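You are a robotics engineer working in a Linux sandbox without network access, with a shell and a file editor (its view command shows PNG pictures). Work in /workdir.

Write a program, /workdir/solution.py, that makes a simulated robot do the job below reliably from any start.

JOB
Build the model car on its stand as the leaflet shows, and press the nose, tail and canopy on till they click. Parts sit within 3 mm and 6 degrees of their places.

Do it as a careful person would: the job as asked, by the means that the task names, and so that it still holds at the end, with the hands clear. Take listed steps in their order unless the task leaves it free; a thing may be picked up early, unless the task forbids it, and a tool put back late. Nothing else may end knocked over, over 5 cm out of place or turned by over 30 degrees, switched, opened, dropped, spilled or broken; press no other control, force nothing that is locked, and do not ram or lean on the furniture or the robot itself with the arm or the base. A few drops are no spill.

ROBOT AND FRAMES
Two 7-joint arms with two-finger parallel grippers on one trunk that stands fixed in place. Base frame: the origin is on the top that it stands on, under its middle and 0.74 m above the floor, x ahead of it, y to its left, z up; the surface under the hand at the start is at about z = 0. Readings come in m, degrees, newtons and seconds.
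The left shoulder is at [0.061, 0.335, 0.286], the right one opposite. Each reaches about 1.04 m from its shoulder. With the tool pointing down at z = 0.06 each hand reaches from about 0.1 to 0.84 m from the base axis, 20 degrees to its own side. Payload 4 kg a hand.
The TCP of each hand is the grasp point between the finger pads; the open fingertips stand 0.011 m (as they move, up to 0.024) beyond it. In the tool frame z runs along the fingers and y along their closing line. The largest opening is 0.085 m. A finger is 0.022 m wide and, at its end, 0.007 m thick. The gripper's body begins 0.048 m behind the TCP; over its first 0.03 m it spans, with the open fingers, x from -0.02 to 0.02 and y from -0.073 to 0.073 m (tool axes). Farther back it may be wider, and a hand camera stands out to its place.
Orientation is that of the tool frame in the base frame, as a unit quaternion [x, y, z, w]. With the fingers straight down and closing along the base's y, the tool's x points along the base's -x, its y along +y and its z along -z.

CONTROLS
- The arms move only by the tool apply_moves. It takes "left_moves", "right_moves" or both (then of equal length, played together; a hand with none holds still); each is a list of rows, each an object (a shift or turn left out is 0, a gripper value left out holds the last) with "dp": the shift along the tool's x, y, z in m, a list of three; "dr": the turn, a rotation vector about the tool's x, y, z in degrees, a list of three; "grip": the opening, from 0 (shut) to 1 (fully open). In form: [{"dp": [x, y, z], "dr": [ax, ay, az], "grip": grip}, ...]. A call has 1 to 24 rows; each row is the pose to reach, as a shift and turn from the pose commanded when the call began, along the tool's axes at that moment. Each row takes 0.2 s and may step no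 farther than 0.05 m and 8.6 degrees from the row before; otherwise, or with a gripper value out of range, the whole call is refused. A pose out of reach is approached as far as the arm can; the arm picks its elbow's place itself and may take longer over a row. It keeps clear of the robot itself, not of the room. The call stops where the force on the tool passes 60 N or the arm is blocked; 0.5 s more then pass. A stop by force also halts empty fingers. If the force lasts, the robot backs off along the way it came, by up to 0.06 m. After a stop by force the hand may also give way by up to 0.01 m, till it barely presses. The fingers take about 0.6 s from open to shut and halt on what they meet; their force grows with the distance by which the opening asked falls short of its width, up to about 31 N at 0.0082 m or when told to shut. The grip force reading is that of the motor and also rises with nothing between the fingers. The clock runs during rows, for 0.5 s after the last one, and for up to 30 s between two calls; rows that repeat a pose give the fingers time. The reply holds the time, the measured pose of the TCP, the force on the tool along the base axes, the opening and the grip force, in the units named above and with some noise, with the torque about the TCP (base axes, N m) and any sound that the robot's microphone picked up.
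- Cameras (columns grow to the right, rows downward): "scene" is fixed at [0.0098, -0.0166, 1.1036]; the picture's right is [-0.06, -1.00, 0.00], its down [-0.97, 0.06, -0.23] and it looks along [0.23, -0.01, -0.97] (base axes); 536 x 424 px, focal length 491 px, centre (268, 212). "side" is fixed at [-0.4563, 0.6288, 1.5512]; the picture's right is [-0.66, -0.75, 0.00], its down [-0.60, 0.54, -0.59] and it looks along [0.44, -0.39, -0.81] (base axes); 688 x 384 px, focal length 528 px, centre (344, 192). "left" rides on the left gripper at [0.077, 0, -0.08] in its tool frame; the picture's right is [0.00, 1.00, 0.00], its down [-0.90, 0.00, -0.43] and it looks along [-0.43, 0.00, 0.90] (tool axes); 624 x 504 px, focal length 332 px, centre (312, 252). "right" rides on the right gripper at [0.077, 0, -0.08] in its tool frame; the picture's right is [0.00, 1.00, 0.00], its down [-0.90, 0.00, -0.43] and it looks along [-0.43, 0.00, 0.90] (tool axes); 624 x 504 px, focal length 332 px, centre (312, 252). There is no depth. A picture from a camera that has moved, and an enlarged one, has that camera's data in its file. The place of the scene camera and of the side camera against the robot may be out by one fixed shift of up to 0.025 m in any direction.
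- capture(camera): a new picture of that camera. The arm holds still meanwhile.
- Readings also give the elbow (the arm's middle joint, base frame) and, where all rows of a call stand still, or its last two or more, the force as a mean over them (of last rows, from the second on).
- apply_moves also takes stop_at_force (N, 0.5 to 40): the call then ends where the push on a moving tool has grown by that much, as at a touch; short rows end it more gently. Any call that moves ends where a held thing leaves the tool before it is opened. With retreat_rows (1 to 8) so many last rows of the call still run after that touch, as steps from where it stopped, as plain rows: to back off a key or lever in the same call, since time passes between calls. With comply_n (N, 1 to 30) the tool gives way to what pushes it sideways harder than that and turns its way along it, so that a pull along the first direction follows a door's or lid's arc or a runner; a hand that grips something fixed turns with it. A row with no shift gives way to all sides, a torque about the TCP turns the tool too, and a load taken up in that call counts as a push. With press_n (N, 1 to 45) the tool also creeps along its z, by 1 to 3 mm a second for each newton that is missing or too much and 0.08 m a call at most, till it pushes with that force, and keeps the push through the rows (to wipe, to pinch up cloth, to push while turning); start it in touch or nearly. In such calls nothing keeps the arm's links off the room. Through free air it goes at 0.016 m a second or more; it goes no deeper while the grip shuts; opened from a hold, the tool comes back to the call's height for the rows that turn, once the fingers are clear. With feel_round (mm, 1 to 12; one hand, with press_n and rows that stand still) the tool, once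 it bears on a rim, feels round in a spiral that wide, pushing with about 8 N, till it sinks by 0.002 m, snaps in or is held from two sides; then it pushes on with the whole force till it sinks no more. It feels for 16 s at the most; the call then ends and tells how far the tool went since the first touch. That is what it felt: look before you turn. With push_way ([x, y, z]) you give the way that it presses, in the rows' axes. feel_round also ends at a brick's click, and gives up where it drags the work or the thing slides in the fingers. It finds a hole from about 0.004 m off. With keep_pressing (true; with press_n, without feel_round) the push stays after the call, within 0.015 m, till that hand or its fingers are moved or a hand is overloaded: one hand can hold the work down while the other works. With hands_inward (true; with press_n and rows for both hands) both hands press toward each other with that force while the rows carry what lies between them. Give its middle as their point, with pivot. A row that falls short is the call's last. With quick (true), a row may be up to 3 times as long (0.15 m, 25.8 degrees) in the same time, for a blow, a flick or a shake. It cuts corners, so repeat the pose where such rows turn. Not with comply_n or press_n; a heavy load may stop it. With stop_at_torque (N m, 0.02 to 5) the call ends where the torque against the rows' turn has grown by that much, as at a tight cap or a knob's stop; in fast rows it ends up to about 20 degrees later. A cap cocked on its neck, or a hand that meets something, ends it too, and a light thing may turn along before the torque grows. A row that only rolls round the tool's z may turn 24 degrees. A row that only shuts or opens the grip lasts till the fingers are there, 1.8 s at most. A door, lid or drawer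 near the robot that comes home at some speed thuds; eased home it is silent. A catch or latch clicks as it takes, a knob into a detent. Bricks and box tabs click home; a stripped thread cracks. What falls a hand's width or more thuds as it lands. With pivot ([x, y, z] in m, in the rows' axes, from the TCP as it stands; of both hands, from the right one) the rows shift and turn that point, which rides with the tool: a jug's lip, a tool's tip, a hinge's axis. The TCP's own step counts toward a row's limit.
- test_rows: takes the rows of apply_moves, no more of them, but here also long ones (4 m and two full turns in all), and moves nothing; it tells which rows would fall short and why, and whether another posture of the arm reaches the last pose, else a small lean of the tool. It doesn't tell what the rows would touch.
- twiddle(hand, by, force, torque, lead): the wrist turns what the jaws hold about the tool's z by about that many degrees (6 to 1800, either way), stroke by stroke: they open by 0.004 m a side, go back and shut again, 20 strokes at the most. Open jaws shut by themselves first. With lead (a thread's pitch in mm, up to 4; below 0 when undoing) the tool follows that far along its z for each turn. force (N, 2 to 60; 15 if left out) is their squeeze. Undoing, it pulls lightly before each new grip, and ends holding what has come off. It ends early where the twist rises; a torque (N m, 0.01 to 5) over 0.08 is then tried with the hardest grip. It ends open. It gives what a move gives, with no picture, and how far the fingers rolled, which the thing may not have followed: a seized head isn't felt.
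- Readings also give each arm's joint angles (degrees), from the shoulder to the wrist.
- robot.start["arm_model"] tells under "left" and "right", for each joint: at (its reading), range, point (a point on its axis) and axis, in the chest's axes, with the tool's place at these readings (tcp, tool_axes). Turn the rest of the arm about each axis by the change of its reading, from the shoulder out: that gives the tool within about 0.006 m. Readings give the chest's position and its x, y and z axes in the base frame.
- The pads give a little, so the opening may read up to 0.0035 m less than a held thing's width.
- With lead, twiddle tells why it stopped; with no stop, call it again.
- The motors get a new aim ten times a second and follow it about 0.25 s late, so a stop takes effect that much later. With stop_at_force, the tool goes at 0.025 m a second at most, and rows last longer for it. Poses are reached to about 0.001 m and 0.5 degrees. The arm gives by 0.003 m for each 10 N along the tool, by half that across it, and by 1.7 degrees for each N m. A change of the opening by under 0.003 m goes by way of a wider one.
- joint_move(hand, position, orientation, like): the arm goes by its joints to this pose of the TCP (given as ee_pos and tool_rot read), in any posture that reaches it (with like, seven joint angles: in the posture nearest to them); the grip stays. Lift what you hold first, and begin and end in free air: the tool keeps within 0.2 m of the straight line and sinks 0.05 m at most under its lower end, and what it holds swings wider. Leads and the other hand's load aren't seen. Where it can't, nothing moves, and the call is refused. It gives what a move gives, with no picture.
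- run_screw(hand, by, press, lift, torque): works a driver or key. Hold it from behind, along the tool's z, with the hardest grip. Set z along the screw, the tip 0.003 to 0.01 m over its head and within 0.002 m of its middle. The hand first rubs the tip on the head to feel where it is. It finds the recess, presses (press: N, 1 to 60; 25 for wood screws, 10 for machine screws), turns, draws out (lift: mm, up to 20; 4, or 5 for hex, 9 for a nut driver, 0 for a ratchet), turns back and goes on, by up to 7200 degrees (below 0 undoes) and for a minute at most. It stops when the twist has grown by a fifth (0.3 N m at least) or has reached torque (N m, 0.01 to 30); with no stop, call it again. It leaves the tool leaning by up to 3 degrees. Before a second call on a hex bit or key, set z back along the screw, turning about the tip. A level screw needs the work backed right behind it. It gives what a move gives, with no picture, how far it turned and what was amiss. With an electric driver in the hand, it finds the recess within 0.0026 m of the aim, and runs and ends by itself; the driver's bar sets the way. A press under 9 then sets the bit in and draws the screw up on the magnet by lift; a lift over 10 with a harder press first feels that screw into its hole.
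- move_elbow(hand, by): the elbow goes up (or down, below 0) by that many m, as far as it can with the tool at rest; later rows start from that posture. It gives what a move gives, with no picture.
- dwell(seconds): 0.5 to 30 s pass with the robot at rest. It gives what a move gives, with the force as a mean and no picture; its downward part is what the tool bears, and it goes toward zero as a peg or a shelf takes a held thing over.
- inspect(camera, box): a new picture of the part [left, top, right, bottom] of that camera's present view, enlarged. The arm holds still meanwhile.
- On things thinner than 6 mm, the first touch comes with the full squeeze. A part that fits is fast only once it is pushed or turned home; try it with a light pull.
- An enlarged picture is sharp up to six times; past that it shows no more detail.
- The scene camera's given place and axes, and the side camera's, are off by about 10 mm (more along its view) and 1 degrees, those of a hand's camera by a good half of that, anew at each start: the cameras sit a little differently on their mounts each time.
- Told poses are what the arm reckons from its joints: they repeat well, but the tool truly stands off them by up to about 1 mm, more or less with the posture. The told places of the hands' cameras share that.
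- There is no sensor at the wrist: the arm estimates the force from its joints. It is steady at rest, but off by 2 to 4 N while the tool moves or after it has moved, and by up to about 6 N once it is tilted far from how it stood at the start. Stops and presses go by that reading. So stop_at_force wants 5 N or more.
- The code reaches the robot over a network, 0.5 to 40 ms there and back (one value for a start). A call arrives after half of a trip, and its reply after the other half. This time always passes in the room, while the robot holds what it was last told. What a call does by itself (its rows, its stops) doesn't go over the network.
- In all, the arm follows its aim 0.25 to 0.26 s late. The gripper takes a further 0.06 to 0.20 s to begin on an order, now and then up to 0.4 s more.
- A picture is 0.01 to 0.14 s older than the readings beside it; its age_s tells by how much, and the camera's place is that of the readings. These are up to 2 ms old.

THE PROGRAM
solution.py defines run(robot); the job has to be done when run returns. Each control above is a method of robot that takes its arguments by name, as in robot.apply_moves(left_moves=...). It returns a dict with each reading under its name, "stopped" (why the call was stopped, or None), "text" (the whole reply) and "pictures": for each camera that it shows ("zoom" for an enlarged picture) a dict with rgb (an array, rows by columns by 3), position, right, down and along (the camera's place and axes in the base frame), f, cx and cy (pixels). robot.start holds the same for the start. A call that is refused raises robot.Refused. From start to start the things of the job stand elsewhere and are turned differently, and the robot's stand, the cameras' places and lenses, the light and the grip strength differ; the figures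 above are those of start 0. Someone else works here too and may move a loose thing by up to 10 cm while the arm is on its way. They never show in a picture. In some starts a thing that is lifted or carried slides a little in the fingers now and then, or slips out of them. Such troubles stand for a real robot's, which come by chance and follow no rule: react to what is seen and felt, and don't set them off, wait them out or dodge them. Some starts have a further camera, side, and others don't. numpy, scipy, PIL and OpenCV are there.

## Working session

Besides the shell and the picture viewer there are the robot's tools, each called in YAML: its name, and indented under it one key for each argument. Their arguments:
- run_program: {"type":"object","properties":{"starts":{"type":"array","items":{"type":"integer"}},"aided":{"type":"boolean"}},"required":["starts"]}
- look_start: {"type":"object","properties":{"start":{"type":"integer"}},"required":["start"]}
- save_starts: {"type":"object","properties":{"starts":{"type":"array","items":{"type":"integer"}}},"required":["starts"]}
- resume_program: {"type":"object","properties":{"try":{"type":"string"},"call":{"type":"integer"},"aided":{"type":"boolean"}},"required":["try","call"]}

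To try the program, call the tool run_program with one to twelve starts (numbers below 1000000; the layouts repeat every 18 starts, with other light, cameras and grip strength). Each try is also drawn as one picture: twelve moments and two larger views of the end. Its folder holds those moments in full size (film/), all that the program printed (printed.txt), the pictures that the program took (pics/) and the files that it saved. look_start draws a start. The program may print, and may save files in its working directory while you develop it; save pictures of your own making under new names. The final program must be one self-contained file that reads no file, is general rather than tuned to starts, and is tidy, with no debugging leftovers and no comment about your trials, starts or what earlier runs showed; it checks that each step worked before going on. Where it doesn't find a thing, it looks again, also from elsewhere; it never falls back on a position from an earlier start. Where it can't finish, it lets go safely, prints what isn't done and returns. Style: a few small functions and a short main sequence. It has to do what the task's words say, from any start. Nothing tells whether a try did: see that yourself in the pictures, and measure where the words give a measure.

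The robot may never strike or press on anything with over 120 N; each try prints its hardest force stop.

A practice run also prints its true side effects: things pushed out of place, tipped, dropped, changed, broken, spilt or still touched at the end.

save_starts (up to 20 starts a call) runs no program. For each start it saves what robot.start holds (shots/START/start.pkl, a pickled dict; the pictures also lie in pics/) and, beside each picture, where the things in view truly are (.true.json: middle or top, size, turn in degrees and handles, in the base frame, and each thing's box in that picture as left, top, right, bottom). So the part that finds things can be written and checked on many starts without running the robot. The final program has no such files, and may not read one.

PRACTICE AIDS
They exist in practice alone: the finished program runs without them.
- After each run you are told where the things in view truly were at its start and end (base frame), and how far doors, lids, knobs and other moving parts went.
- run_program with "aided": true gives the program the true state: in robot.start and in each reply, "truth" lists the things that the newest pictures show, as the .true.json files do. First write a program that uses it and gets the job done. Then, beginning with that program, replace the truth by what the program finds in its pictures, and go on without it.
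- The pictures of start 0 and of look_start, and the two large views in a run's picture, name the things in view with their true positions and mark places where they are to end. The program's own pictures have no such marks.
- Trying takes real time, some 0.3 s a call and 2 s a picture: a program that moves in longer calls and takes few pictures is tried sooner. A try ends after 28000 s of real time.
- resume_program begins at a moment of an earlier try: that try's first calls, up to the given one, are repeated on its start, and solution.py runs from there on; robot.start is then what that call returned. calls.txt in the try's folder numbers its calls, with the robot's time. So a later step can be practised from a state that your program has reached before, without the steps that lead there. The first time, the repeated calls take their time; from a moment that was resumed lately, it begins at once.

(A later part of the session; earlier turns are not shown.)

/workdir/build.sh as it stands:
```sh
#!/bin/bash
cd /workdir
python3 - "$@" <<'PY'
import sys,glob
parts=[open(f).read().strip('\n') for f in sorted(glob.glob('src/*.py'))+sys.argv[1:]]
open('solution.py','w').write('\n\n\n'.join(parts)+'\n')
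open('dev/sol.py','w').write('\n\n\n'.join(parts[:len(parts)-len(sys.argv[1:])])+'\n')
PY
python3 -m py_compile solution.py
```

```bash
cd /workdir && cat src/7_plan.py src/8_job.py
```

```text
# ---------------------------------------------------------------- choosing grasps and places

SPREAD = 8 * MM
RELEASE = 4 * MM
ROBOT_FEET = np.array([(x + 0.055 * np.cos(a), y + 0.055 * np.sin(a), z)
                       for x, y in ((0.01, 0), (0.061, 0.335), (0.061, -0.335))
                       for a in np.arange(0, 6.28, 0.15) for z in np.arange(0, 0.4, 0.01)])


def cheapest(options, extra_cost, enough=12):
    """Of entries (cost, *option), an option that costs least with its extra cost, which is worked out only as needed."""
    least, chosen = np.inf, None
    for cost, *option in sorted(options, key=lambda entry: entry[0]):
        if cost >= least or not enough:
            break
        total = cost + extra_cost(*option)
        enough -= bool(total < np.inf)
        if total < least:
            least, chosen = total, option
    return chosen


def tightness(gap):
    return 3 * MM / gap if gap > MM else np.inf


class Room:
    """The room that there is for a hand between the things on the bench, apart from one."""

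    def __init__(self, bench, apart_from=None):
        clouds = [body.cloud for body in (bench.built, *bench.loose) if body is not apart_from]
        self.bench, self.points = bench, np.vstack([ROBOT_FEET, apply(bench.board, BOARD.ridges[0, ::3]), *clouds])

    def gap(self, tool, opening):
        """How far the hand keeps from the things, the ground, the leaflet behind the board and the walls."""
        hand = hand_at(tool, opening), Body(WRIST_AND_CAMERA, tool)
        corners = np.vstack([body.corners for body in hand])
        ahead, aside, up = (corners - self.bench.board[:3, 3]).T
        outer = np.minimum(np.where(up < 0.28, 0.2 + up / 2, 0.43) - ahead, 0.68 - abs(aside)).min()
        gap = min(outer, self.bench.gap(corners))
        return gap if gap < 0 else min(gap, *(body.clearance(self.points) for body in hand))

    def holding_cost(self, tool, width):
        """How tight it is to come to this pose with open fingers and to shut them there, or the other way round."""
        cost = 0
        for back, opening in ((0, width), (0, width + SPREAD), (0.025, width + SPREAD), (0.06, FULLY_OPEN)):
            if cost < np.inf:
                cost = max(cost, tightness(self.gap(tool @ pose(-back * Z), opening)))
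        return cost

    def release_height(self, tool, width, most):
        """How far above this pose, at which a part sits in its place, there is room to let go; endless if over most (mm)."""
        heights = np.arange(0, most + 0.1, 0.5) * MM if tool[2, 2] < -0.8 else ()
        first = bisect_left(heights, True, key=lambda height: all(
            self.gap(pose(height * Z) @ tool, opening) > 0.6 * MM for opening in (width + RELEASE, width)))
        return heights[first] if first < len(heights) else np.inf

    def free_spots(self, radius):
        """Points on the ground near the car with that much room round them, each with a cost."""
        spots = np.array(list(product(np.arange(-0.06, 0.15, 0.03), np.arange(-0.45, 0.46, 0.03), [0]))) + self.bench.board[:3, 3]
        spots[:, 2] = self.bench.ground(spots)
        spare = KDTree(self.points[:, :2]).query(spots[:, :2])[0] - radius
        return [(0.1 / room + 5 * abs(spot[1]), spot) for room, spot in zip(spare, spots) if room > 0.005]


class Picks:
    """The ways for the arms to pick up one of these loose parts, each as (cost, arm, body, grasp)."""

    def __init__(self, bench, arms, bodies):
        self.bench, self.arms, self.part = bench, arms, bodies[0].shape
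        self.rooms, self.costs, self.ways = {body: Room(bench, body) for body in bodies}, {}, []
        for arm, body in product(arms, bodies):
            strains = arm.strain(body.pose @ [grasp.tool for grasp in self.part.grasps])
            self.ways += [(strain + grasp.cost, arm, body, grasp)
                          for strain, grasp in zip(strains, self.part.grasps) if strain < np.inf]

    def cost(self, _, body, grasp):
        if (body, grasp) not in self.costs:
            self.costs[body, grasp] = self.rooms[body].holding_cost(body.pose @ grasp.tool, grasp.width)
        return self.costs[body, grasp]

    def to_mount(self, step):
        """The best pick after which the same hand can mount the part."""
        options = []
        for arm, twin in product(self.arms, self.part.twins):
            ways, place = [way for way in self.ways if way[1] is arm], self.bench.car @ step.place @ twin
            strains = arm.strain([place @ grasp.tool for *_, grasp in ways]) if ways else []
            options += [(cost + strain + 6 * np.arccos(-0.999 * pick[2].tool[2, 2]), *pick, place) for (cost, *pick), strain in zip(ways, strains)]

        def extra_cost(arm, body, grasp, place):
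            cost = self.cost(arm, body, grasp)
            return cost + (cost < np.inf and 400 * self.rooms[body].release_height(place @ grasp.tool, grasp.width, step.guided - 1.5))

        chosen = cheapest(options, extra_cost)
        return chosen and chosen[:3]

    def to_stand_up(self):
        """The best pick after which the same hand can set the part down upright."""
        return cheapest([way for way in self.ways if stands_it_up(self.part, way[3])], self.cost)

    def to_hand_over(self):
        """The best pick after which the other hand can take the part from above, followed by that second grasp."""
        seconds = [grasp for grasp in self.part.grasps if stands_it_up(self.part, grasp)]
        firm = [way for way in self.ways if way[3].cost < 9]
        options = [(cost + second.cost + 8 * (1 + second.tool[2, 2]), *pick, second)
                   for (cost, *pick), second in product(firm, seconds) if -0.75 < pick[2].tool[:3, 2] @ second.tool[:3, 2] < 0.3]

        def extra_cost(arm, body, grasp, second):
            cost = self.cost(arm, body, grasp)
            cost += cost < np.inf and 2 * tightness(gap_between_hands(grasp, second) - MM)
            return cost + (cost < np.inf and plan_meeting(self.bench, arm, self.arms[arm.side > 0], grasp, second)[0])

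        return cheapest(options, extra_cost)

    def to_shift(self):
        """The best pick of any kind."""
        return cheapest(self.ways, self.cost)


@cache
def stands_it_up(part, grasp):
    lowest = min(body.corners[:, 2].min() for body in (hand_at(grasp.tool, grasp.width + SPREAD), Body(WRIST_AND_CAMERA, grasp.tool)))
    return grasp.tool[2, 2] < -0.45 and lowest > part.corners[:, 2].min() + 2 * MM


def gap_between_hands(first, second):
    """How far two open hands keep from each other when they have these grasps on one part."""
    hands = [(hand_at(grasp.tool, grasp.width + SPREAD), hand_at(grasp.tool, grasp.width), Body(WRIST_AND_CAMERA, grasp.tool))
             for grasp in (first, second)]
    return min(one.clearance(apply(other.pose, other.shape.ridges[0, ::2]))
               for ones, others in (hands, hands[::-1]) for one, other in product(ones, others))


def plan_meeting(bench, giver, taker, first, second):
    """The cost of the best place beside the car for passing a part from one grasp to the other, and the giver's pose there."""
    towards, back = first.tool[:3, 2], second.tool[:3, 2]
    middle = frame((first.tool + second.tool)[:3, 3] / 2, -towards - back, towards - back)
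    parts = np.array([pose((x, bench.car[1, 3] + aside, 0.15)) @ turn(Z, yaw - 90 * giver.side) @ inv(middle)
                      for x, aside, yaw in product(bench.board[0, 3] + np.array([0.03, 0.09]), (-0.2, 0.2), (-25, 0, 25))])
    costs = giver.strain(parts @ first.tool) + taker.strain(parts @ second.tool)
    return costs.min(), parts[costs.argmin()] @ first.tool


def plan_mount(bench, arm, step):
    """Which way round the held part goes into its place in the car's frame, and at what height to let go of it."""
    room, places = Room(bench), step.place @ step.part.twins

    def height(place):
        return room.release_height(bench.car @ place @ inv(arm.held.pose), arm.held_width, step.guided)

    chosen = cheapest(zip(arm.strain(bench.car @ places @ inv(arm.held.pose)), places), lambda place: 400 * height(place))
    return chosen and (chosen[0], height(chosen[0]))


def plan_set_down(bench, arm):
    """Where the held part can be set down, upright if that can be done."""
    room, part, options = Room(bench), arm.held.shape, []
    spots = room.free_spots(part.radius)
    later = np.minimum(arm.strain([downward(spot, 0) for _, spot in spots]), 15)
    spots = leading(((-cost - strain - 5 * norm(spot - arm.tool[:3, 3]), spot) for (cost, spot), strain in zip(spots, later)), 16)
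    for up, yaw, (merit, spot) in product(part.rests, range(0, 360, 30), spots):
        body = resting(part, up, yaw)
        options.append((50 * (1 - up[2]) - merit, body.moved(pose(spot - (*body.centre[:2], body.corners[:, 2].min())))))
    strains = arm.strain([body.pose for _, body in options] @ inv(arm.held.pose))
    chosen = cheapest([(cost + strain, body) for (cost, body), strain in zip(options, strains)],
                      lambda body: min(room.holding_cost(pose(MM * Z) @ body.pose @ inv(arm.held.pose), arm.held_width), 200), 500)
    if not chosen:
        raise Setback(f'there is nowhere to set the {part.name} down')
    return chosen[0]
# ---------------------------------------------------------------- the job

ATTEMPTS = 10


class Job:
    """The two arms at the bench."""

    def __init__(self, robot):
        self.sounds = []
        self.arms = [Arm(robot, name, self.sounds) for name in ('left', 'right')]
        self.bench = Bench(find_stand(View(robot.start['pictures']['scene']))[1])
        self.working, self.lost_at = self.arms[0], None

    def park(self, arm):
        place = downward((0.35, self.bench.board[1, 3] + 0.53 * arm.side, 0.25), 0)
        if not np.allclose(arm.aim, place, atol=0.03):
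            arm.travel(place)

    def use(self, arm):
        """Gets the other arm out of this one's way."""
        self.park(self.arms[arm.side > 0])
        self.working = arm
        return arm

    def persist(self, action, *arguments):
        """Tries an action till it reports success, getting the hands free after each setback."""
        reason = 'no grasp led to its place'
        for _ in range(ATTEMPTS):
            try:
                if action(*arguments):
                    return
            except Setback as setback:
                log('SETBACK', setback)
                reason, self.lost_at = setback, self.working.tool[:3, 3]
                self.working.troubles.append(self.working.goal)
                self.get_clear()
        raise Setback(reason)

    def get_clear(self):
        """Draws each hand back from whatever it is near."""
        for arm in self.arms:
            if arm.tool[2, 3] < 0.22:
                with suppress(Setback):
                    arm.glide([pose(0.05 * Z) @ arm.tool if arm.held else arm.tool @ BACK_OFF], pace=0.3)

    def get_ready(self, arm):
        """Calibrates an arm's camera, brings the second arm into line with the first, and looks over the arm's side."""
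        arm.camera_offset = np.zeros(3)
        car = calibrate(self.use(arm), self.bench.car)
        if self.arms[arm.side > 0].board_colour is None:
            self.bench = Bench(car)
        elif norm(offset := (self.bench.car - car)[:3, 3]) < 5 * MM:
            arm.camera_offset = offset
            arm.shift_readings(offset)
        else:
            self.bench.car = car
        for aside in (0.13, 0.4):
            survey(arm, self.bench, self.bench.board[:3, 3] + (0.02, aside * arm.side, 0), 0.19)
        return True

    def find(self, part):
        """The loose parts of this kind. If one is missing, looks for it where it was lost, and then all round."""
        bench, middle = self.bench, self.bench.board[:3, 3]
        stretches = [middle + (ahead, aside * side, 0) for ahead, aside, side in product((0.06, -0.02), (0.25, 0.05, 0.45), SIDES)]
        looks = [(point, 0.3, None) for point in stretches] + [(point, 0.15, part) for point in stretches[:6]]
        if self.lost_at is not None:
            near = np.clip(self.lost_at, middle - (0, 0.45, 0), middle + (0.06, 0.45, 0))
            looks = [(near, 0.25, None), (near, 0.15, part)] + looks
        for point, width, lost in looks:
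            if bench.wanted()[part] <= 0:
                break
            survey(self.use(self.arms[int(point[1] < middle[1])]), bench, point, width, lost)
        found = [body for body in bench.loose if body.shape is part]
        if not found:
            bench.loose.clear()
            raise Setback(f'no {part.name} is to be seen')
        return [body for body in found if bench.ground(body.corners).max() > 0.02] or found

    def fetch(self, step):
        """Picks the step's part up, turning it over from hand to hand if need be; gives the arm that holds it."""
        picks = Picks(self.bench, self.arms, self.find(step.part))
        plan = picks.to_mount(step) or picks.to_stand_up() or picks.to_hand_over() or picks.to_shift()
        if not plan:
            self.bench.loose.clear()
            raise Setback(f'the {step.part.name} cannot be reached')
        arm, body, grasp, *second = plan
        log('PLAN', step.part.name, arm.name, grasp.cost, grasp.width, grasp.tool[:3, 2], len(second), arm.reply['time_s'])
        self.use(arm).travel(body.pose @ grasp.tool @ BACK_OFF, FULLY_OPEN)
        body = see_loose(arm, self.bench, body)
        self.bench.loose.remove(body)
        arm.take(body, grasp)
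        arm.glide([pose(0.05 * Z) @ arm.aim], pace=0.4)
        see_held(arm)
        return self.hand_over(arm, *second) if second else arm

    def hand_over(self, giver, grasp):
        """Passes the held part to the other arm, and gives that arm."""
        taker = self.arms[giver.side > 0]
        giver.travel(plan_meeting(self.bench, giver, taker, Grasp(inv(giver.held.pose), giver.held_width), grasp)[1])
        taker.travel(giver.tool @ giver.held.pose @ grasp.tool @ pose(-0.1 * Z), grasp.width + SPREAD)
        see_held(giver)
        if gap_between_hands(Grasp(inv(giver.held.pose), giver.held_width), grasp) < 0.5 * MM:
            raise Setback('the hands would meet')
        taker.take(giver.held.moved(giver.tool), grasp)
        self.working = taker
        giver.let_go(giver.held_width + SPREAD)
        giver.glide([giver.aim @ pose(-0.03 * Z)])
        see_held(self.use(taker))
        return taker

    def set_down(self, arm):
        """Puts the held part on a free spot."""
        body = plan_set_down(self.bench, self.use(arm))
        log('SET DOWN', body.centre, body.pose[2, :3])
        arm.travel(pose(0.045 * Z) @ body.pose @ inv(arm.held.pose))
        with suppress(Setback):
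            see_held(arm)
        goal = body.pose @ inv(arm.held.pose)
        if arm.creep(pose(0.008 * Z) @ goal, 7, speed=0.025) < 3 * MM:
            arm.creep(pose(-0.5 * MM * Z) @ goal, 7)
        self.bench.loose.append(arm.held.moved(arm.tool))
        arm.let_go(arm.held_width + SPREAD)

    def line_up(self, arm, place):
        """Looks at the held part and at the car; gives the tool's pose at which the part would sit in that place."""
        see_held(arm)
        return see_car(arm, self.bench, arm.held.moved(arm.tool)) @ place @ inv(arm.held.pose)

    def mount(self, arm, step):
        """Lines the held part up over its place, lowers it by feel and lets go; tells whether it went in."""
        entry = (step.guided + 7) * MM * Z
        outward = 1.5 * MM * unit(self.bench.car[:3, :2] @ step.position[:2])
        for nudge in np.multiply([0 * X, 0 * X, X - Y, Y - X], MM):
            if not (plan := plan_mount(self.bench, arm, step)):
                return False
            place, height = plan
            over = pose((arm.skyline - Body(step.part, place).corners[:, 2].min()) * Z)
            arm.travel(over @ self.bench.car @ place @ inv(arm.held.pose))
            goal = self.line_up(arm, place)
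            if norm((over @ goal - arm.aim)[:3, 3]) > 4 * MM:
                continue
            arm.glide([pose(outward) @ over @ goal])
            if arm.creep(pose(entry + outward) @ goal, 8, speed=0.025) < 2 * MM:
                goal = pose(nudge) @ self.line_up(arm, place)
                arm.glide([pose(entry) @ goal])
                self.sounds.clear()
                arm.creep(pose(height * Z) @ goal, 8)
                log('  lowered', height / MM, (arm.tool - goal)[:3, 3] / MM, arm.reading('force'))
                if (arm.tool - goal)[2, 3] < max(height + MM, step.guided * MM):
                    arm.let_go(arm.held_width + RELEASE)
                    return True
            arm.glide([over @ goal], pace=0.3)
        raise Setback(f'the {step.part.name} does not go into its place')

    def clicked(self):
        return any(word in sound for sound in self.sounds for word in ('snap', 'click'))

    def press(self, step):
        """Presses the part with the shut fingers, harder and harder if it is to click; gives how high it then stands."""
        touch = downward(apply(self.bench.car @ step.place, np.multiply(step.top, MM)) + fingertip(0) * Z, 0)
        arm = self.use(min(self.arms, key=lambda arm: arm.strain(touch)[0] + 3 * (arm is not self.working)))
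        arm.travel(pose(0.05 * Z) @ touch, 0)
        arm.creep(pose(0.02 * Z) @ touch, 7, speed=0.025)
        arm.creep(pose(-MM * Z) @ touch, 7)
        for force in (8, 12, 17, 24, 32) if step.clicks else (8,):
            if step.clicks and self.clicked():
                break
            arm.follow([arm.aim] * 6, press_n=force)
            arm.aim = arm.tool
            log('  press', force, (arm.tool - touch)[:3, 3] / MM, arm.reading('force'), self.sounds)
        proud = (arm.tool - touch)[2, 3]
        arm.glide([touch @ BACK_OFF], pace=0.3)
        return proud

    def attempt(self, step):
        """One try at a step of the leaflet; tells whether its part now sits in its place."""
        for arm in self.arms:
            if arm.held:
                self.set_down(arm)
        arm = self.fetch(step)
        if not self.mount(arm, step):
            return False
        aside, seen = see_mounted(arm, self.bench, step)
        if aside < 1.1 * MM and not step.clicks:
            return True
        if seen and norm((seen.pose - self.bench.car @ step.place)[:2, 3]) < 5 * MM:
            proud = self.press(step)
            aside, seen = see_mounted(self.working, self.bench, step)
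            log('  pressed', proud / MM, self.sounds)
            if proud < 2 * MM and aside < 2.6 * MM and (self.clicked() or not step.clicks):
                return True
        self.bench.loose += [seen] if seen else []
        raise Setback(f'the {step.part.name} does not sit in its place')

    def carry_out(self, step):
        for arm in self.arms:
            arm.skyline, arm.troubles = self.bench.built.corners[:, 2].max() + 0.015, []
        self.persist(self.attempt, step)
        self.bench.done, self.lost_at = self.bench.done + 1, None

    def leave(self):
        """Sets down what is still held and takes both hands away from the car."""
        for arm in sorted(self.arms, key=lambda arm: arm is not self.working):
            if arm.held:
                self.set_down(arm)
            self.park(arm)
        return True


def run(robot):
    job = Job(robot)
    try:
        for arm in reversed(job.arms):
            job.persist(job.get_ready, arm)
        for step in LEAFLET:
            job.carry_out(step)
        print('The car is built.')
    except Setback as setback:
        print(f"Stopped: {setback}. Not mounted: {', '.join(step.part.name for step in LEAFLET[job.bench.done:])}.")
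    with suppress(Setback):
        job.persist(job.leave)
```

```bash
cd /workdir && ls dev && cat dev/h_log.py dev/plans.sh dev/t_plan.py dev/brief.sh dev/fake.py dev/ed.py dev/show.py
```

```text
base.py
brief.sh
close.pkl
data.py
e1.py
e2.py
e3.py
ed.py
edge.py
fake.py
fit_ch.py
fit_p.py
h_exp.py
h_log.py
h_survey.py
h_try.py
he.pkl
kin.py
meas.py
mont.py
parts.py
plans.sh
s_close.py
s_lab.py
show.py
sol.py
sol_old.py
t_car.py
t_close.py
t_find.py
t_plan.py
t_stand.py
tune.py
import pickle as _pk, time as _tm, os as _os
np.set_printoptions(precision=3, suppress=True, linewidth=170)
_N=[0]; _T0=_tm.time(); _OUT=open('log.txt','w',buffering=1); _os.makedirs('dbg',exist_ok=True)
def pack(view):
    return dict(told=view.told,pose=view.pose,f=view.f,middle=view.middle,png=cv2.imencode('.png',view.rgb)[1],board=view.board_colour,hands=[(b.pose,round(2000*b.shape.hulls[0].points[:,1].min())) for b in view.blockers])
def log(*a,view=None,bodies=(),others=()):
    tag=''
    if view is not None:
        _N[0]+=1; tag='[%03d]'%_N[0]
        _pk.dump(dict(view=pack(view),bodies=[(getattr(b.shape,'name','chassis' if b.shape is CHASSIS else len(b.shape.hulls)),b.pose) for b in bodies if b is not None],what=a[0]),open('dbg/%03d.pkl'%_N[0],'wb'))
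    print('%5.0f'%(_tm.time()-_T0),tag,*[round(float(x),3) if isinstance(x,(float,np.floating)) else x for x in a],file=_OUT)
cd /workdir/dev; OMP_NUM_THREADS=1 python3 t_plan.py 0 1 2 3 4 5 > /tmp/a.txt 2>&1 & OMP_NUM_THREADS=1 python3 t_plan.py 8 10 11 12 13 17 > /tmp/b.txt 2>&1; wait; cat /tmp/a.txt /tmp/b.txt | tr '|' '\n' | grep -E "^[0-9]|UP|HAND|SHIFT|NONE|Error|/[0-9][0-9]|/[89]" | tr '\n' '|' | sed -E 's/\|([0-9]+ [0-9]+s)/\n\1/g'; echo
from fake import *
from data import *
import time
def make(s):
    job=Job(Fake(s)); d=data(s); job.bench=Bench(d['views'][0]['car'])
    for r in pickle.load(open('/workdir/dev/close.pkl','rb')):
        if r[0]==s and job.bench.wanted()[KIND[r[1]['name']]]>0 and all(norm(b.pose[:3,3]-r[3][:3,3])>.01 for b in job.bench.loose): job.bench.loose.append(Body(KIND[r[1]['name']],r[3]))
    return job
def tilt(g): return round(np.degrees(np.arccos(np.clip(-g.tool[2,2],-1,1))))
def play(job,step):
    B=job.bench; out=step.part.name[:5]+':'
    for k in range(4):
        picks=Picks(B,job.arms,[b for b in B.loose if b.shape is step.part])
        for nm,f in (('',lambda:picks.to_mount(step)),('UP',picks.to_stand_up),('HAND',picks.to_hand_over),('SHIFT',picks.to_shift)):
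            plan=f()
            if plan: break
        else: return out+'NONE!!'
        arm,body,g,*sec=plan; out+=f'{nm}{arm.name[0]}{tilt(g)}/{g.cost:.0f}'
        B.loose.remove(body)
        if sec: arm=job.arms[arm.side>0]; g=sec[0]; out+=f'>{tilt(g)}/{g.cost:.0f}'
        arm.held=Body(step.part,inv(g.tool)); arm.held_width=g.width
        m=plan_mount(B,arm,step)
        if m: arm.held=None; return out+f' h{m[1]/MM:g}'
        b=plan_set_down(B,arm); B.loose.append(b); arm.held=None; out+=f' down{b.pose[2,2]:.0f} '
    return out+'LOOP!!'
if __name__=='__main__':
  print({n:len(p.grasps) for n,p in KIND.items()})
  for s in map(int,sys.argv[1:]):
    job=make(s); t=time.time(); out=[]
    for step in LEAFLET:
        out.append(play(job,step)); job.bench.done+=1
    print(s,'%.0fs'%(time.time()-t),' | '.join(out),flush=True)
#!/bin/bash
# brief.sh RUN [pattern]
grep -E "${2:-PLAN|SETBACK|SET DOWN|mounted|lowered|stopped|short|swing|press|calibrated}" /workdir/runs/$1/log.txt | sed -E 's/ +/ /g; s/(\.[0-9]{2})[0-9]/\1/g; s/\[ /[/g' | cut -c1-${W:-130}
from show import *
class Fake:
    class Refused(Exception): pass
    def __init__(s,n): s.start=pickle.load(open(f'/workdir/shots/{n}/start.pkl','rb'))
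def sub(f,a,b):
    import glob
    f=glob.glob(f'/workdir/src/{f}*.py')[0] if isinstance(f,int) else f
    s=open(f).read(); assert s.count(a)==1,(f,a,s.count(a)); open(f,'w').write(s.replace(a,b))
import sys,pickle,glob,os
sys.path.insert(0,'/workdir/dev')
from sol import *
import sol
from mont import mont
np.set_printoptions(precision=3, suppress=True, linewidth=170)
THICK=int(os.environ.get("TH",1))
SH={p.name:p for p in (WHEELS,BATTERY,FLOOR,SEAT,DASHBOARD,PANEL,NOSE,TAIL,CANOPY,WING)}; SH['chassis']=CHASSIS; SH['stand']=STAND
COUNTS=list(np.cumsum([1+len(CHASSIS.hulls)]+[len(s.part.hulls) for s in LEAFLET]))
sol.log=lambda *a,**k:None
def unpack(d):
    T=d['told']
    pic=dict(right=T[:3,0],down=T[:3,1],along=T[:3,2],position=T[:3,3],rgb=cv2.imdecode(d['png'],1),f=d['f'],cx=d['middle'][0]+.5,cy=d['middle'][1]+.5)
    return View(pic,(0,0,0),inv(T)@d['pose'],[hand_at(p,o*MM) for p,o in d['hands']],d.get('board'))
def draw(view,bodies,gamma=0.7,count=1500):
    im=np.uint8(255*(view.rgb[...,::-1]/255.)**gamma).copy()
    for k,b in enumerate(bodies):
        _,px,_=view.edges([b],[o for o in bodies if o is not b],count)
        for p in np.rint(px).astype(int): im[p[1]:p[1]+THICK,p[0]:p[0]+THICK]=[(0,255,0),(255,255,0),(255,0,255)][min(k,1)]
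    return im
def load(run,n):
    d=pickle.load(open(f'/workdir/runs/{run}/dbg/{int(n):03d}.pkl','rb'))
    return unpack(d['view']),[Body(SH[n] if n in SH else assembly(COUNTS.index(n)),p) for n,p in d['bodies']],d['what']
if __name__=='__main__':
    run,cols,scale=sys.argv[1],int(sys.argv[2]),float(sys.argv[3])
    ims,labels=[],[]
    for n in sys.argv[4:]:
        r=run
        if ':' in n: r,n=n.split(':')
        raw=n.endswith('r'); n=n.rstrip('r')
        v,b,w=load(r,n); ims.append(draw(v,[] if raw else b)); labels.append(f'{n} {w}')
    mont(ims,cols,'/workdir/v/a.png',scale,labels)
```

```bash
cd /workdir && ./build.sh dev/h_log.py
```

```text
(no output)
```

run_program:
  starts: [3,13]

```text
start 3: the program ran to its end; ended at 702 s after 402 calls; force stops 0; side effects: none; picture: runs/012_start3/film.png
truly, at the start (base frame, m): wheel set middle [0.152, 0.374, 0.018], turned 165.0 degrees; model seat middle [0.139, 0.275, 0.015], turned 1.0 degrees; side panel middle [0.154, -0.052, 0.018], turned -53.0 degrees; wheel set middle [0.344, 0.341, 0.03], turned -167.0 degrees; model seat middle [0.147, 0.034, 0.015], turned -76.0 degrees; side panel middle [0.466, 0.121, 0.03], turned -94.0 degrees; battery block middle [0.359, 0.175, 0.017], turned -180.0 degrees; cabin floor middle [0.259, 0.353, 0.02], turned 103.0 degrees; dashboard middle [0.134, 0.198, 0.01], turned -164.0 degrees; rear wing middle [0.453, -0.327, 0.021], turned -80.0 degrees; car nose middle [0.368, -0.42, 0.026], turned 138.0 degrees; car tail middle [0.346, -0.212, 0.033], turned 167.0 degrees; canopy middle [0.21, -0.279, 0.027], turned -24.0 degrees; car leaflet middle [0.619, -0.019, 0.133], turned -91.0 degrees; coupe board middle [0.345,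 0.005, 0.008], turned -90.0 degrees; chassis stand middle [0.305, 0.005, 0.04], turned -90.0 degrees
truly, at the end (base frame, m): wheel set middle [0.305, 0.076, 0.046], turned 90.0 degrees; model seat middle [0.293, 0.017, 0.073], turned -90.0 degrees; side panel middle [0.343, 0.004, 0.058], turned 90.0 degrees; wheel set middle [0.306, -0.067, 0.046], turned -90.0 degrees; model seat middle [0.316, 0.017, 0.073], turned -90.0 degrees; side panel middle [0.267, 0.004, 0.058], turned -90.0 degrees; battery block middle [0.305, 0.004, 0.045], turned 90.0 degrees; cabin floor middle [0.305, 0.004, 0.058], turned -90.0 degrees; dashboard middle [0.305, -0.026, 0.068], turned -89.0 degrees; rear wing middle [0.305, 0.098, 0.084], turned -90.0 degrees; car nose middle [0.305, -0.075, 0.058], turned -90.0 degrees; car tail middle [0.305, 0.083, 0.061], turned -90.0 degrees; canopy middle [0.305, 0.004, 0.083], turned -90.0 degrees; green t-shirt middle [0.627, 0.379, 0.046], its own corners (two of the hem, then the upper outer ends) [[0.725, 0.336, 0.002], [0.693, 0.355, 0.002], [0.724, 0.419, 0.031], [0.723, 0.405, 0.004]], the middle of its top edge [0.568, 0.4, 0.079], 13% lying open; orange t-shirt middle [0.615, -0.352, 0.044], its own corners (two of the hem, then the upper outer ends) [[0.521, -0.36, 0.003], [0.625, -0.333, 0.002], [0.534, -0.481, 0.012], [0.546, -0.293, 0.001]], the middle of its top edge [0.725, -0.384, 0.004], 12% lying open
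The car is built.

start 13: the program ran to its end; ended at 951 s after 570 calls; force stops 0; side effects: none; picture: runs/012_start13/film.png
truly, at the start (base frame, m): wheel set middle [0.456, 0.204, 0.03], turned 94.0 degrees; model seat middle [0.156, 0.283, 0.015], turned -78.0 degrees; side panel middle [0.456, 0.125, 0.03], turned -21.0 degrees; wheel set middle [0.139, 0.11, 0.018], turned 45.0 degrees; model seat middle [0.472, -0.062, 0.027], turned -66.0 degrees; side panel middle [0.207, -0.398, 0.03], turned -86.0 degrees; battery block middle [0.205, -0.005, 0.017], turned 77.0 degrees; cabin floor middle [0.245, 0.154, 0.02], turned -107.0 degrees; dashboard middle [0.42, 0.32, 0.017], turned -168.0 degrees; rear wing middle [0.426, -0.542, 0.009], turned -93.0 degrees; car nose middle [0.146, -0.19, 0.018], turned 64.0 degrees; car tail middle [0.331, -0.298, 0.033], turned -161.0 degrees; canopy middle [0.446, -0.31, 0.027], turned -66.0 degrees; car leaflet middle [0.624, -0.074, 0.133], turned -91.0 degrees; orange t-shirt middle [0.615, -0.452, 0.044], its own corners (two of the hem, then the upper outer ends) [[0.521, -0.46, 0.003], [0.626, -0.433, 0.002], [0.534, -0.581, 0.012], [0.546, -0.392, 0.001]], the middle of its top edge [0.725, -0.484, 0.004], 12% lying open; green t-shirt middle [0.626, 0.279, 0.046], its own corners (two of the hem, then the upper outer ends) [[0.725, 0.237, 0.002], [0.693, 0.255, 0.002], [0.723, 0.319, 0.031], [0.722, 0.305, 0.004]], the middle of its top edge [0.568, 0.301, 0.079], 13% lying open
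truly, at the end (base frame, m): wheel set middle [0.305, -0.166, 0.046], turned 90.0 degrees; model seat middle [0.294, -0.081, 0.073], turned -90.0 degrees; side panel middle [0.344, -0.094, 0.058], turned 90.0 degrees; wheel set middle [0.306, -0.022, 0.046], turned -90.0 degrees; model seat middle [0.317, -0.081, 0.073], turned -89.0 degrees; side panel middle [0.267, -0.094, 0.058], turned -90.0 degrees; battery block middle [0.305, -0.094, 0.045], turned 90.0 degrees; cabin floor middle [0.306, -0.094, 0.058], turned -90.0 degrees; dashboard middle [0.306, -0.124, 0.068], turned -90.0 degrees; rear wing middle [0.306, 0.0, 0.084], turned -90.0 degrees; car nose middle [0.305, -0.173, 0.058], turned -90.0 degrees; car tail middle [0.305, -0.015, 0.061], turned -90.0 degrees; canopy middle [0.305, -0.094, 0.083], turned -90.0 degrees; green t-shirt middle [0.626, 0.279, 0.046], its own corners (two of the hem, then the upper outer ends) [[0.725, 0.237, 0.002], [0.693, 0.255, 0.002], [0.723, 0.319, 0.031], [0.722, 0.305, 0.004]], the middle of its top edge [0.568, 0.301, 0.079], 13% lying open; orange t-shirt middle [0.615, -0.452, 0.044], its own corners (two of the hem, then the upper outer ends) [[0.521, -0.46, 0.003], [0.626, -0.433, 0.002], [0.534, -0.581, 0.012], [0.546, -0.392, 0.001]], the middle of its top edge [0.725, -0.484, 0.004], 12% lying open
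The car is built.
```

View /workdir/runs/012_start3/film.png

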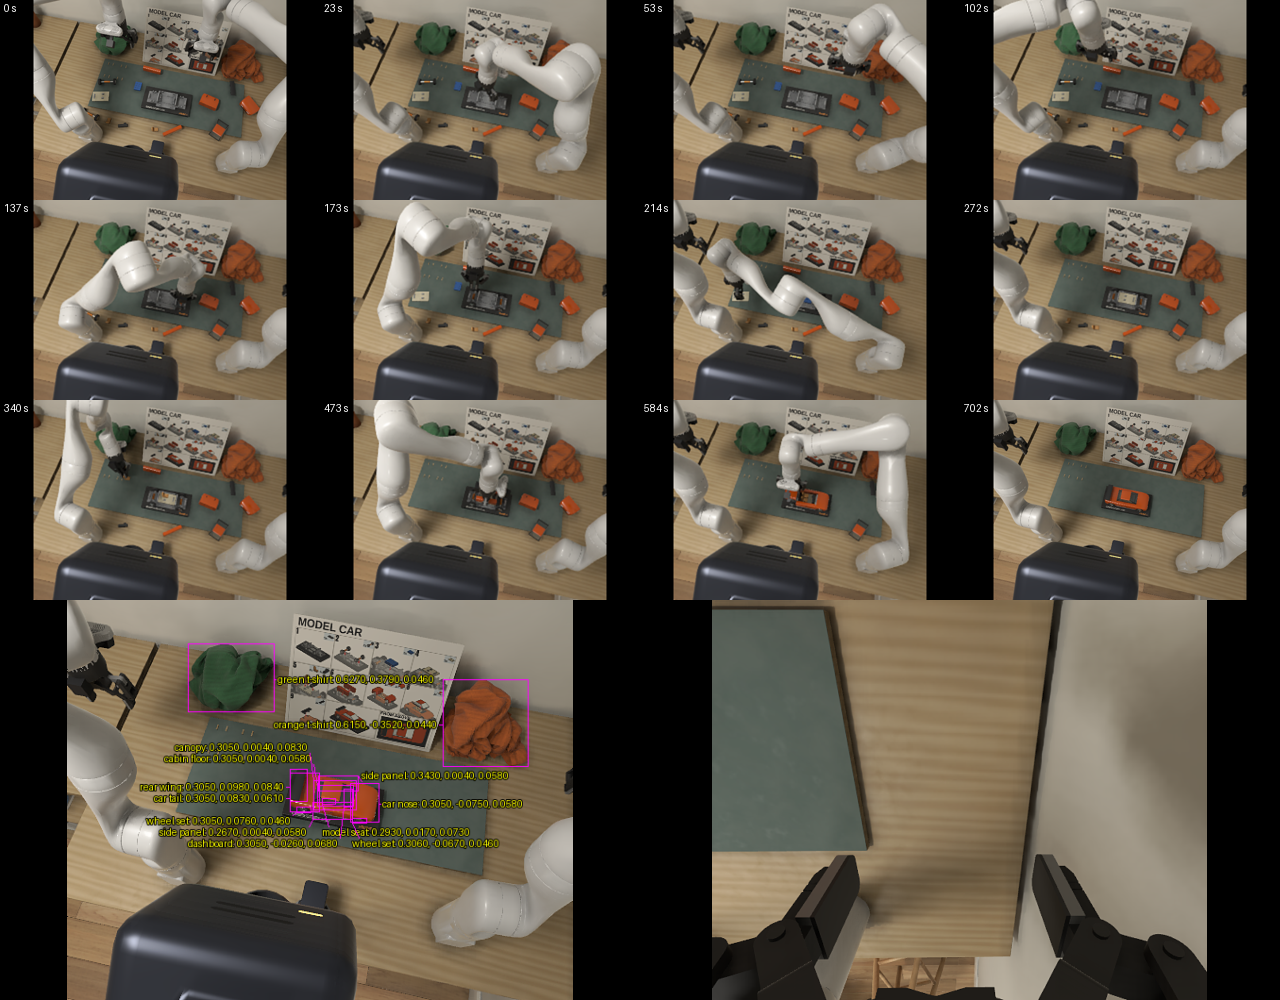

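```bash
cd /workdir && cp -r src src_012 && dev/brief.sh 012_start3 "PLAN|SETBACK|SET DOWN|lowered|stopped|short|swing|press|calibrated"; echo; dev/brief.sh 012_start13 "PLAN|SETBACK|SET DOWN|stopped|short|swing|press|calibrated"
```

```text
 29 calibrated right [5.92 -2.83 -12.81] [0.22 0.39 0.15 ] [0.01 -0.00 0.04] 0.12
 102 calibrated left [4.91 -2.35 -3.20] [0.21 -0.01 0.67] [0.00 -0.00 -0.61 ] 0.06
 124 swing [43.83 -4.26 0. 101.96 8.6 73.77 -45.58] [-55.9 10.8 -111.8 91.8 19.9 85.5 -56. ]
 135 PLAN wheel set left 1.96 0.01 [0. 0. -1.] 0 113.8
 157 lowered 6.0 [0.44 0.18 5.21] [-2.1 -0.6 -0.6]
 165 PLAN wheel set left 3.26 0.01 [0.48 0.25 -0.83] 0 144.9
 192 lowered 6.5 [0.19 0.25 6.62] [0.7 -1.1 1.9]
 199 PLAN battery block left 2.06 0.03 [0.00 0. -1. ] 0 174.4
 229 lowered 0.5 [0.13 0.13 0.39] [0.7 -0.2 0.2]
 236 PLAN cabin floor right 5.95 0.05 [0.00 0. -1. ] 0 68.1
 264 lowered 0.0 [-0.08 0.41 0.70] [-0.2 -0.7 2.6]
 270 PLAN seat right 2.9 0.01 [0.00 0. -1. ] 0 242.4
 278 SETBACK the seat was not caught
 285 PLAN seat right 2.9 0.01 [0.00 0. -1. ] 0 263.5
 313 lowered 1.0 [-0.65 -0.08 0.86] [0.3 -0.5 0.3]
 320 PLAN seat left 6.68 0.01 [-0.70 0. -0.70] 0 272.2
 337 SET DOWN [0.39 0.24 0.02] [0. 0. 1.]
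 353 PLAN seat left 0.83 0.00 [0.29 -0.25 -0.92] 0 330.1
 384 lowered 0.0 [-0.00 -0.02 0.90] [-0.1 -1.9 3.1]
 392 PLAN dashboard right 1.55 0.04 [0.26 0. -0.96] 0 306.1
 422 lowered 2.5 [-0.01 0.14 2.61] [0.2 -0.3 0.9]
 431 PLAN side panel left 1.41 0.01 [0.00 0. -1. ] 0 364.9
 464 lowered 6.0 [-0.01 -0.22 4.80] [-0.1 0.4 1.2]
 473 PLAN side panel right 4.08 0.01 [-0.50 0. 0.86] 1 403.4
 482 SETBACK the side panel lies otherwise
 485 PLAN side panel left 1.41 0.01 [0.00 0. -1. ] 0 444.0
 511 lowered 6.0 [-0.02 0.26 6.28] [-2. -3.4 1.1]
 518 PLAN nose left 5.77 0.06 [-0.28 0.25 -0.92] 0 486.4
 528 stopped left out of reach [-1.6 0.4 1.1] [0.36 -0.40 0.08]
 528 short [0.91 -2.76 -34.94] [66.6 81.4 30.2 1.2 -33.6 84.5 -111.3] [-1.6 0.4 1.1]
 528 SETBACK something is in the way of the nose
 544 PLAN nose right 6.56 0.06 [-0.29 0. -0.95] 0 511.2
 578 lowered 0.0 [0.26 0.11 1.12] [-0.4 -1.6 3.6]
 591 press 8 [0.31 0.45 -1.34] [0.4 -1.3 8.8] ['heard: snap']
 596 pressed -1.34 ['heard: snap']
 597 PLAN tail right 0.89 0.05 [0. 0. -1.] 0 565.7
 625 lowered 7.0 [0.12 1.44 8.21] [-0.2 2.1 2.6]
 643 pressed -0.44 ['heard: snap']
 644 PLAN canopy left 1.63 0.05 [0.00 0. -1. ] 0 509.1
 673 lowered 4.0 [0.07 -0.06 4.41 ] [-2.1 -1.5 2.5]
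 689 pressed -0.44 ['heard: snap']
 690 PLAN rear wing right 1.29 0.02 [0. 0. -1.] 0 619.2
 717 lowered 0.0 [0.27 -0.11 0.13] [0.7 -0.2 1.8]

 24 calibrated right [0.58 -3.06 5.16] [0.10 0.52 0.19 ] [0.00 -0.00 0.05] 0.11
 102 calibrated left [0.92 -0.98 10.23] [-0.12 -0.10 -0.34] [-0.00 0. 0.23] 0.12
 130 PLAN wheel set left 1.96 0.01 [0. 0. -1.] 0 108.3
 161 PLAN wheel set right 1.96 0.01 [0. 0. -1.] 0 69.3
 195 PLAN battery block left 2.06 0.03 [0.00 0. -1. ] 0 143.4
 243 press 8 [-0.45 -0.24 -1.19] [-3.1 1.4 7.7] []
 247 pressed -1.19 []
 248 PLAN cabin floor right 2.02 0.05 [0.00 0. -1. ] 0 184.8
 261 SETBACK the cabin floor was not caught
 268 PLAN cabin floor left 2.02 0.05 [0.00 0. -1. ] 0 258.7
 298 PLAN seat right 0.84 0.00 [0.30 0. -0.95] 0 256.0
 335 PLAN seat left 1.56 0.00 [0.21 -0.70 -0.67] 0 292.4
 352 SET DOWN [0.30 0.11 0.02] [0. 0. 1.]
 365 PLAN seat right 0.84 0.00 [0.30 0. -0.95] 0 325.5
 400 PLAN dashboard left 0.78 0.04 [0.00 0. -1. ] 0 350.9
 439 PLAN side panel left 1.41 0.01 [0.00 0. -1. ] 0 414.8
 474 PLAN side panel left 2.94 0.01 [-0.49 0. -0.86] 0 448.7
 507 PLAN nose left 3.75 0.06 [-0.29 0. -0.95] 0 482.9
 551 press 8 [0.42 -0.24 -2.19] [-2.5 1.2 8.3] ['heard: snap']
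 553 short left [-0.77 -0.24 -5.79] [79.6 43.3 29.5 73.8 -21.2 68.4 -49.1] [-0.5 -0.5 0. ] []
 553 SETBACK the left arm fell short
 554 short left [-0.3 -0.32 -5.79] [79.3 40.3 30. 66.7 -18.9 78.2 -51.3] [-1.4 -1.1 -3.4] []
 574 PLAN nose right 6.70 0.06 [-0.28 -0.25 -0.92] 0 543.9
 618 press 8 [0.31 0.04 -1.23] [-0.7 0.4 8.2] ['heard: snap']
 623 pressed -1.23 ['heard: snap']
 624 PLAN tail right 0.89 0.05 [0. 0. -1.] 0 594.6
 666 pressed -0.23 ['heard: snap']
 667 PLAN canopy right 1.63 0.05 [0.00 0. -1. ] 0 635.3
 718 pressed -0.13 ['heard: snap']
 719 PLAN rear wing right 2.57 0.05 [-0.00 0. 1. ] 1 680.9
 758 SET DOWN [0.42 0.08 0.02] [0. 0. 1.]
 772 PLAN rear wing right 1.29 0.02 [0. 0. -1.] 0 718.8
 817 press 8 [0.17 0.41 -0.13] [-2.2 2. 8.1] []
 823 pressed -0.13 []
 823 SETBACK the rear wing does not sit in its place
 825 PLAN rear wing left 1.29 0.02 [0. 0. -1.] 0 739.6
 848 stopped left stopped in row 6 (left hand): the force on the tool changed by as much as was asked; the commanded pose now lies
 870 press 8 [0.21 -0.93 -0.99] [-2.8 1.2 8.8] []
 875 pressed -0.99 []
 875 SETBACK the rear wing does not sit in its place
 876 PLAN rear wing right 1.29 0.02 [0. 0. -1.] 0 794.5
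 917 press 8 [0.49 0.27 -0.13] [-0.9 -0.9 7.8] []
 922 pressed -0.13 []
 922 SETBACK the rear wing does not sit in its place
 924 PLAN rear wing left 1.29 0.02 [0. 0. -1.] 0 848.5
 959 press 8 [-0.36 -0.49 -0.89] [-2.1 0.9 8.1] []
 963 pressed -0.89 []
```

```bash
cd /workdir && W=170 dev/brief.sh 012_start13 "." | awk '$1>=540 && $1<=580 || $1>=719' | grep -v "held\|gripped" | head -70; echo; W=150 dev/brief.sh 012_start13 "." | awk '$1>=248 && $1<=270'
```

```text
 541 [118] car 0.46 [-0.26 0.14 -0.19] [-0. -0. 0.24]
 542 [119] mounted nose 0.49 [-0.03 0.69 0.09] [0.00 -0.04 -0.37] 0.76 [-0.36 0.10 1.28]
 551 press 8 [0.42 -0.24 -2.19] [-2.5 1.2 8.3] ['heard: snap']
 553 short left [-0.77 -0.24 -5.79] [79.6 43.3 29.5 73.8 -21.2 68.4 -49.1] [-0.5 -0.5 0. ] []
 553 SETBACK the left arm fell short
 554 short left [-0.3 -0.32 -5.79] [79.3 40.3 30. 66.7 -18.9 78.2 -51.3] [-1.4 -1.1 -3.4] []
 560 [120] survey [0.30 -0.17 0. ] None
 562 [121] survey [0.30 -0.17 0. ] nose
 574 [122] found nose 0.58 [0.30 -0.17 0.05] [0.00 0.02 1. ]
 574 PLAN nose right 6.70 0.06 [-0.28 -0.25 -0.92] 0 543.9
 719 PLAN rear wing right 2.57 0.05 [-0.00 0. 1. ] 1 680.9
 723 [154] before pick 0.92 [-0.18 0.64 0. ] [0. 0. 0.02]
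 758 SET DOWN [0.42 0.08 0.02] [0. 0. 1.]
 772 PLAN rear wing right 1.29 0.02 [0. 0. -1.] 0 718.8
 779 [159] before pick 1.00 [-0.31 -0.23 -0.43] [-0.00 -0.13 0.09]
 792 [162] car 0.52 [-0.03 0.07 0.25] [-0. 0. -0.06]
 797 [164] car 0.68 [0.00 -0.29 -0.08] [-0. -0. 0.08]
 800 lowered 0.0 [-0.42 -0.13 0.14 ] [-0.6 0.5 -0.7]
 805 [165] car 0.44 [-0.01 0.48 -0.02] [-0. -0. -0.26]
 806 [166] mounted rear wing 0.70 [-0.57 1.01 -0.04] [0.00 -0.00 0.52] 0.86 [-2.9 0.87 3.96]
 817 press 8 [0.17 0.41 -0.13] [-2.2 2. 8.1] []
 822 [167] car 0.59 [0.12 -0.01 0.21] [-0. 0. 0.20]
 823 [168] mounted rear wing 0.7 [-0.42 0.94 -0.04] [0.00 -0.00 -0.17] 0.90 [-0.20 0.49 -0.91]
 823 pressed -0.13 []
 823 SETBACK the rear wing does not sit in its place
 825 PLAN rear wing left 1.29 0.02 [0. 0. -1.] 0 739.6
 831 [169] before pick 0.80 [-0.20 0.11 0.63] [1.47 -0.02 0.03 ]
 841 [172] car 0.63 [0.07 0.00 0.25] [0. 0. 0.04]
 845 [174] car 0.68 [0.05 -0.27 0.21] [-0. 0. 0.00]
 848 stopped left stopped in row 6 (left hand): the force on the tool changed by as much as was asked; the commanded pose now lies on the row's line, as far along as th [
 848 lowered 0.0 [-0.36 -0.13 5.44] [1.3 0.2 -1.6]
 852 [176] car 0.63 [0.12 -0.03 0.34] [-0. 0. 0.00]
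 856 [178] car 0.67 [-0.12 -0.11 0.31] [-0. 0. 0.02]
 858 lowered 0.0 [0.21 0.03 0.60] [-0.6 -1.2 -2.9]
 862 [179] car 0.64 [0.08 0.22 0.13] [-0. 0. -0.02]
 863 [180] mounted rear wing 0.83 [0.30 1.06 -0.02] [0.00 -0.00 0.04] 0.90 [1.01 0.64 0.39]
 870 press 8 [0.21 -0.93 -0.99] [-2.8 1.2 8.8] []
 874 [181] car 0.62 [0.04 -0.12 0.17 ] [-0. 0. 0.00]
 875 [182] mounted rear wing 0.75 [0.32 1.10 -0.03] [0.00 -0.00 0.02] 0.87 [0.66 0.62 -0.4 ]
 875 pressed -0.99 []
 875 SETBACK the rear wing does not sit in its place
 876 PLAN rear wing right 1.29 0.02 [0. 0. -1.] 0 794.5
 883 [183] before pick 0.69 [-0.66 -0.07 -0.19] [2.78 -0.23 0.09]
 894 [186] car 0.58 [-0.31 0.08 0.21] [-0. -0. -0.09]
 898 [188] car 0.70 [0.23 -0.17 0.06] [-0. -0. 0.04]
 901 lowered 0.0 [-0.18 0.32 0.17] [0.4 2.1 -1.2]
 906 [189] car 0.50 [-0.29 0.25 0.32] [-0. -0. -0.12]
 906 [190] mounted rear wing 0.68 [0.00 0.98 -0.09 ] [-0.00 -0.00 0.46] 0.86 [-0.04 0.51 -1.34 ]
 917 press 8 [0.49 0.27 -0.13] [-0.9 -0.9 7.8] []
 921 [191] car 0.61 [0.08 0.07 0.31] [-0. -0. 0.12]
 922 [192] mounted rear wing 0.63 [-0.13 0.96 -0.03] [0.00 -0.00 -0.01] 0.87 [0.13 0.48 -0.78]
 922 pressed -0.13 []
 922 SETBACK the rear wing does not sit in its place
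 924 PLAN rear wing left 1.29 0.02 [0. 0. -1.] 0 848.5
 932 [193] before pick 0.75 [-0.00 -0.38 0.31 ] [1.72 -0.18 0.11 ]
 941 [196] car 0.60 [-0.16 -0.22 0.4 ] [-0. -0. 0.01]
 945 [198] car 0.65 [0.02 -0.13 0.30] [-0. -0. 0.04]
 947 lowered 0.0 [-0.2 0.23 0.31] [-0.3 -0.2 -1. ]
 951 [199] car 0.57 [0.10 0.30 0.45] [-0. -0. -0.05]
 951 [200] mounted rear wing 0.7 [0.02 0.96 -0.08] [0.00 -0.00 0.32] 0.90 [-0.12 0.46 -1.01]
 959 press 8 [-0.36 -0.49 -0.89] [-2.1 0.9 8.1] []
 962 [201] car 0.60 [0.16 0.09 0.08] [-0. 0. 0.01]
 963 [202] mounted rear wing 0.84 [0.06 1.06 -0.00] [-0.00 -0.00 0.02] 0.92 [0.21 0.68 0.27]
 963 pressed -0.89 []

 248 PLAN cabin floor right 2.02 0.05 [0.00 0. -1. ] 0 184.8
 255 [058] before pick 0.83 [0.39 0.48 0. ] [0. -0. 0.02]
 258 gripped 0.0 0.05 18.7 [-0.6 0. 2.5] [-0.03 0.29 0.67]
 261 SETBACK the cabin floor was not caught
 267 [059] survey [0.30 0.15 0. ] None
 268 [060] found cabin floor 0.88 [0.32 0.12 0.02 ] [-0. -0. 1.]
 268 PLAN cabin floor left 2.02 0.05 [0.00 0. -1. ] 0 258.7
```

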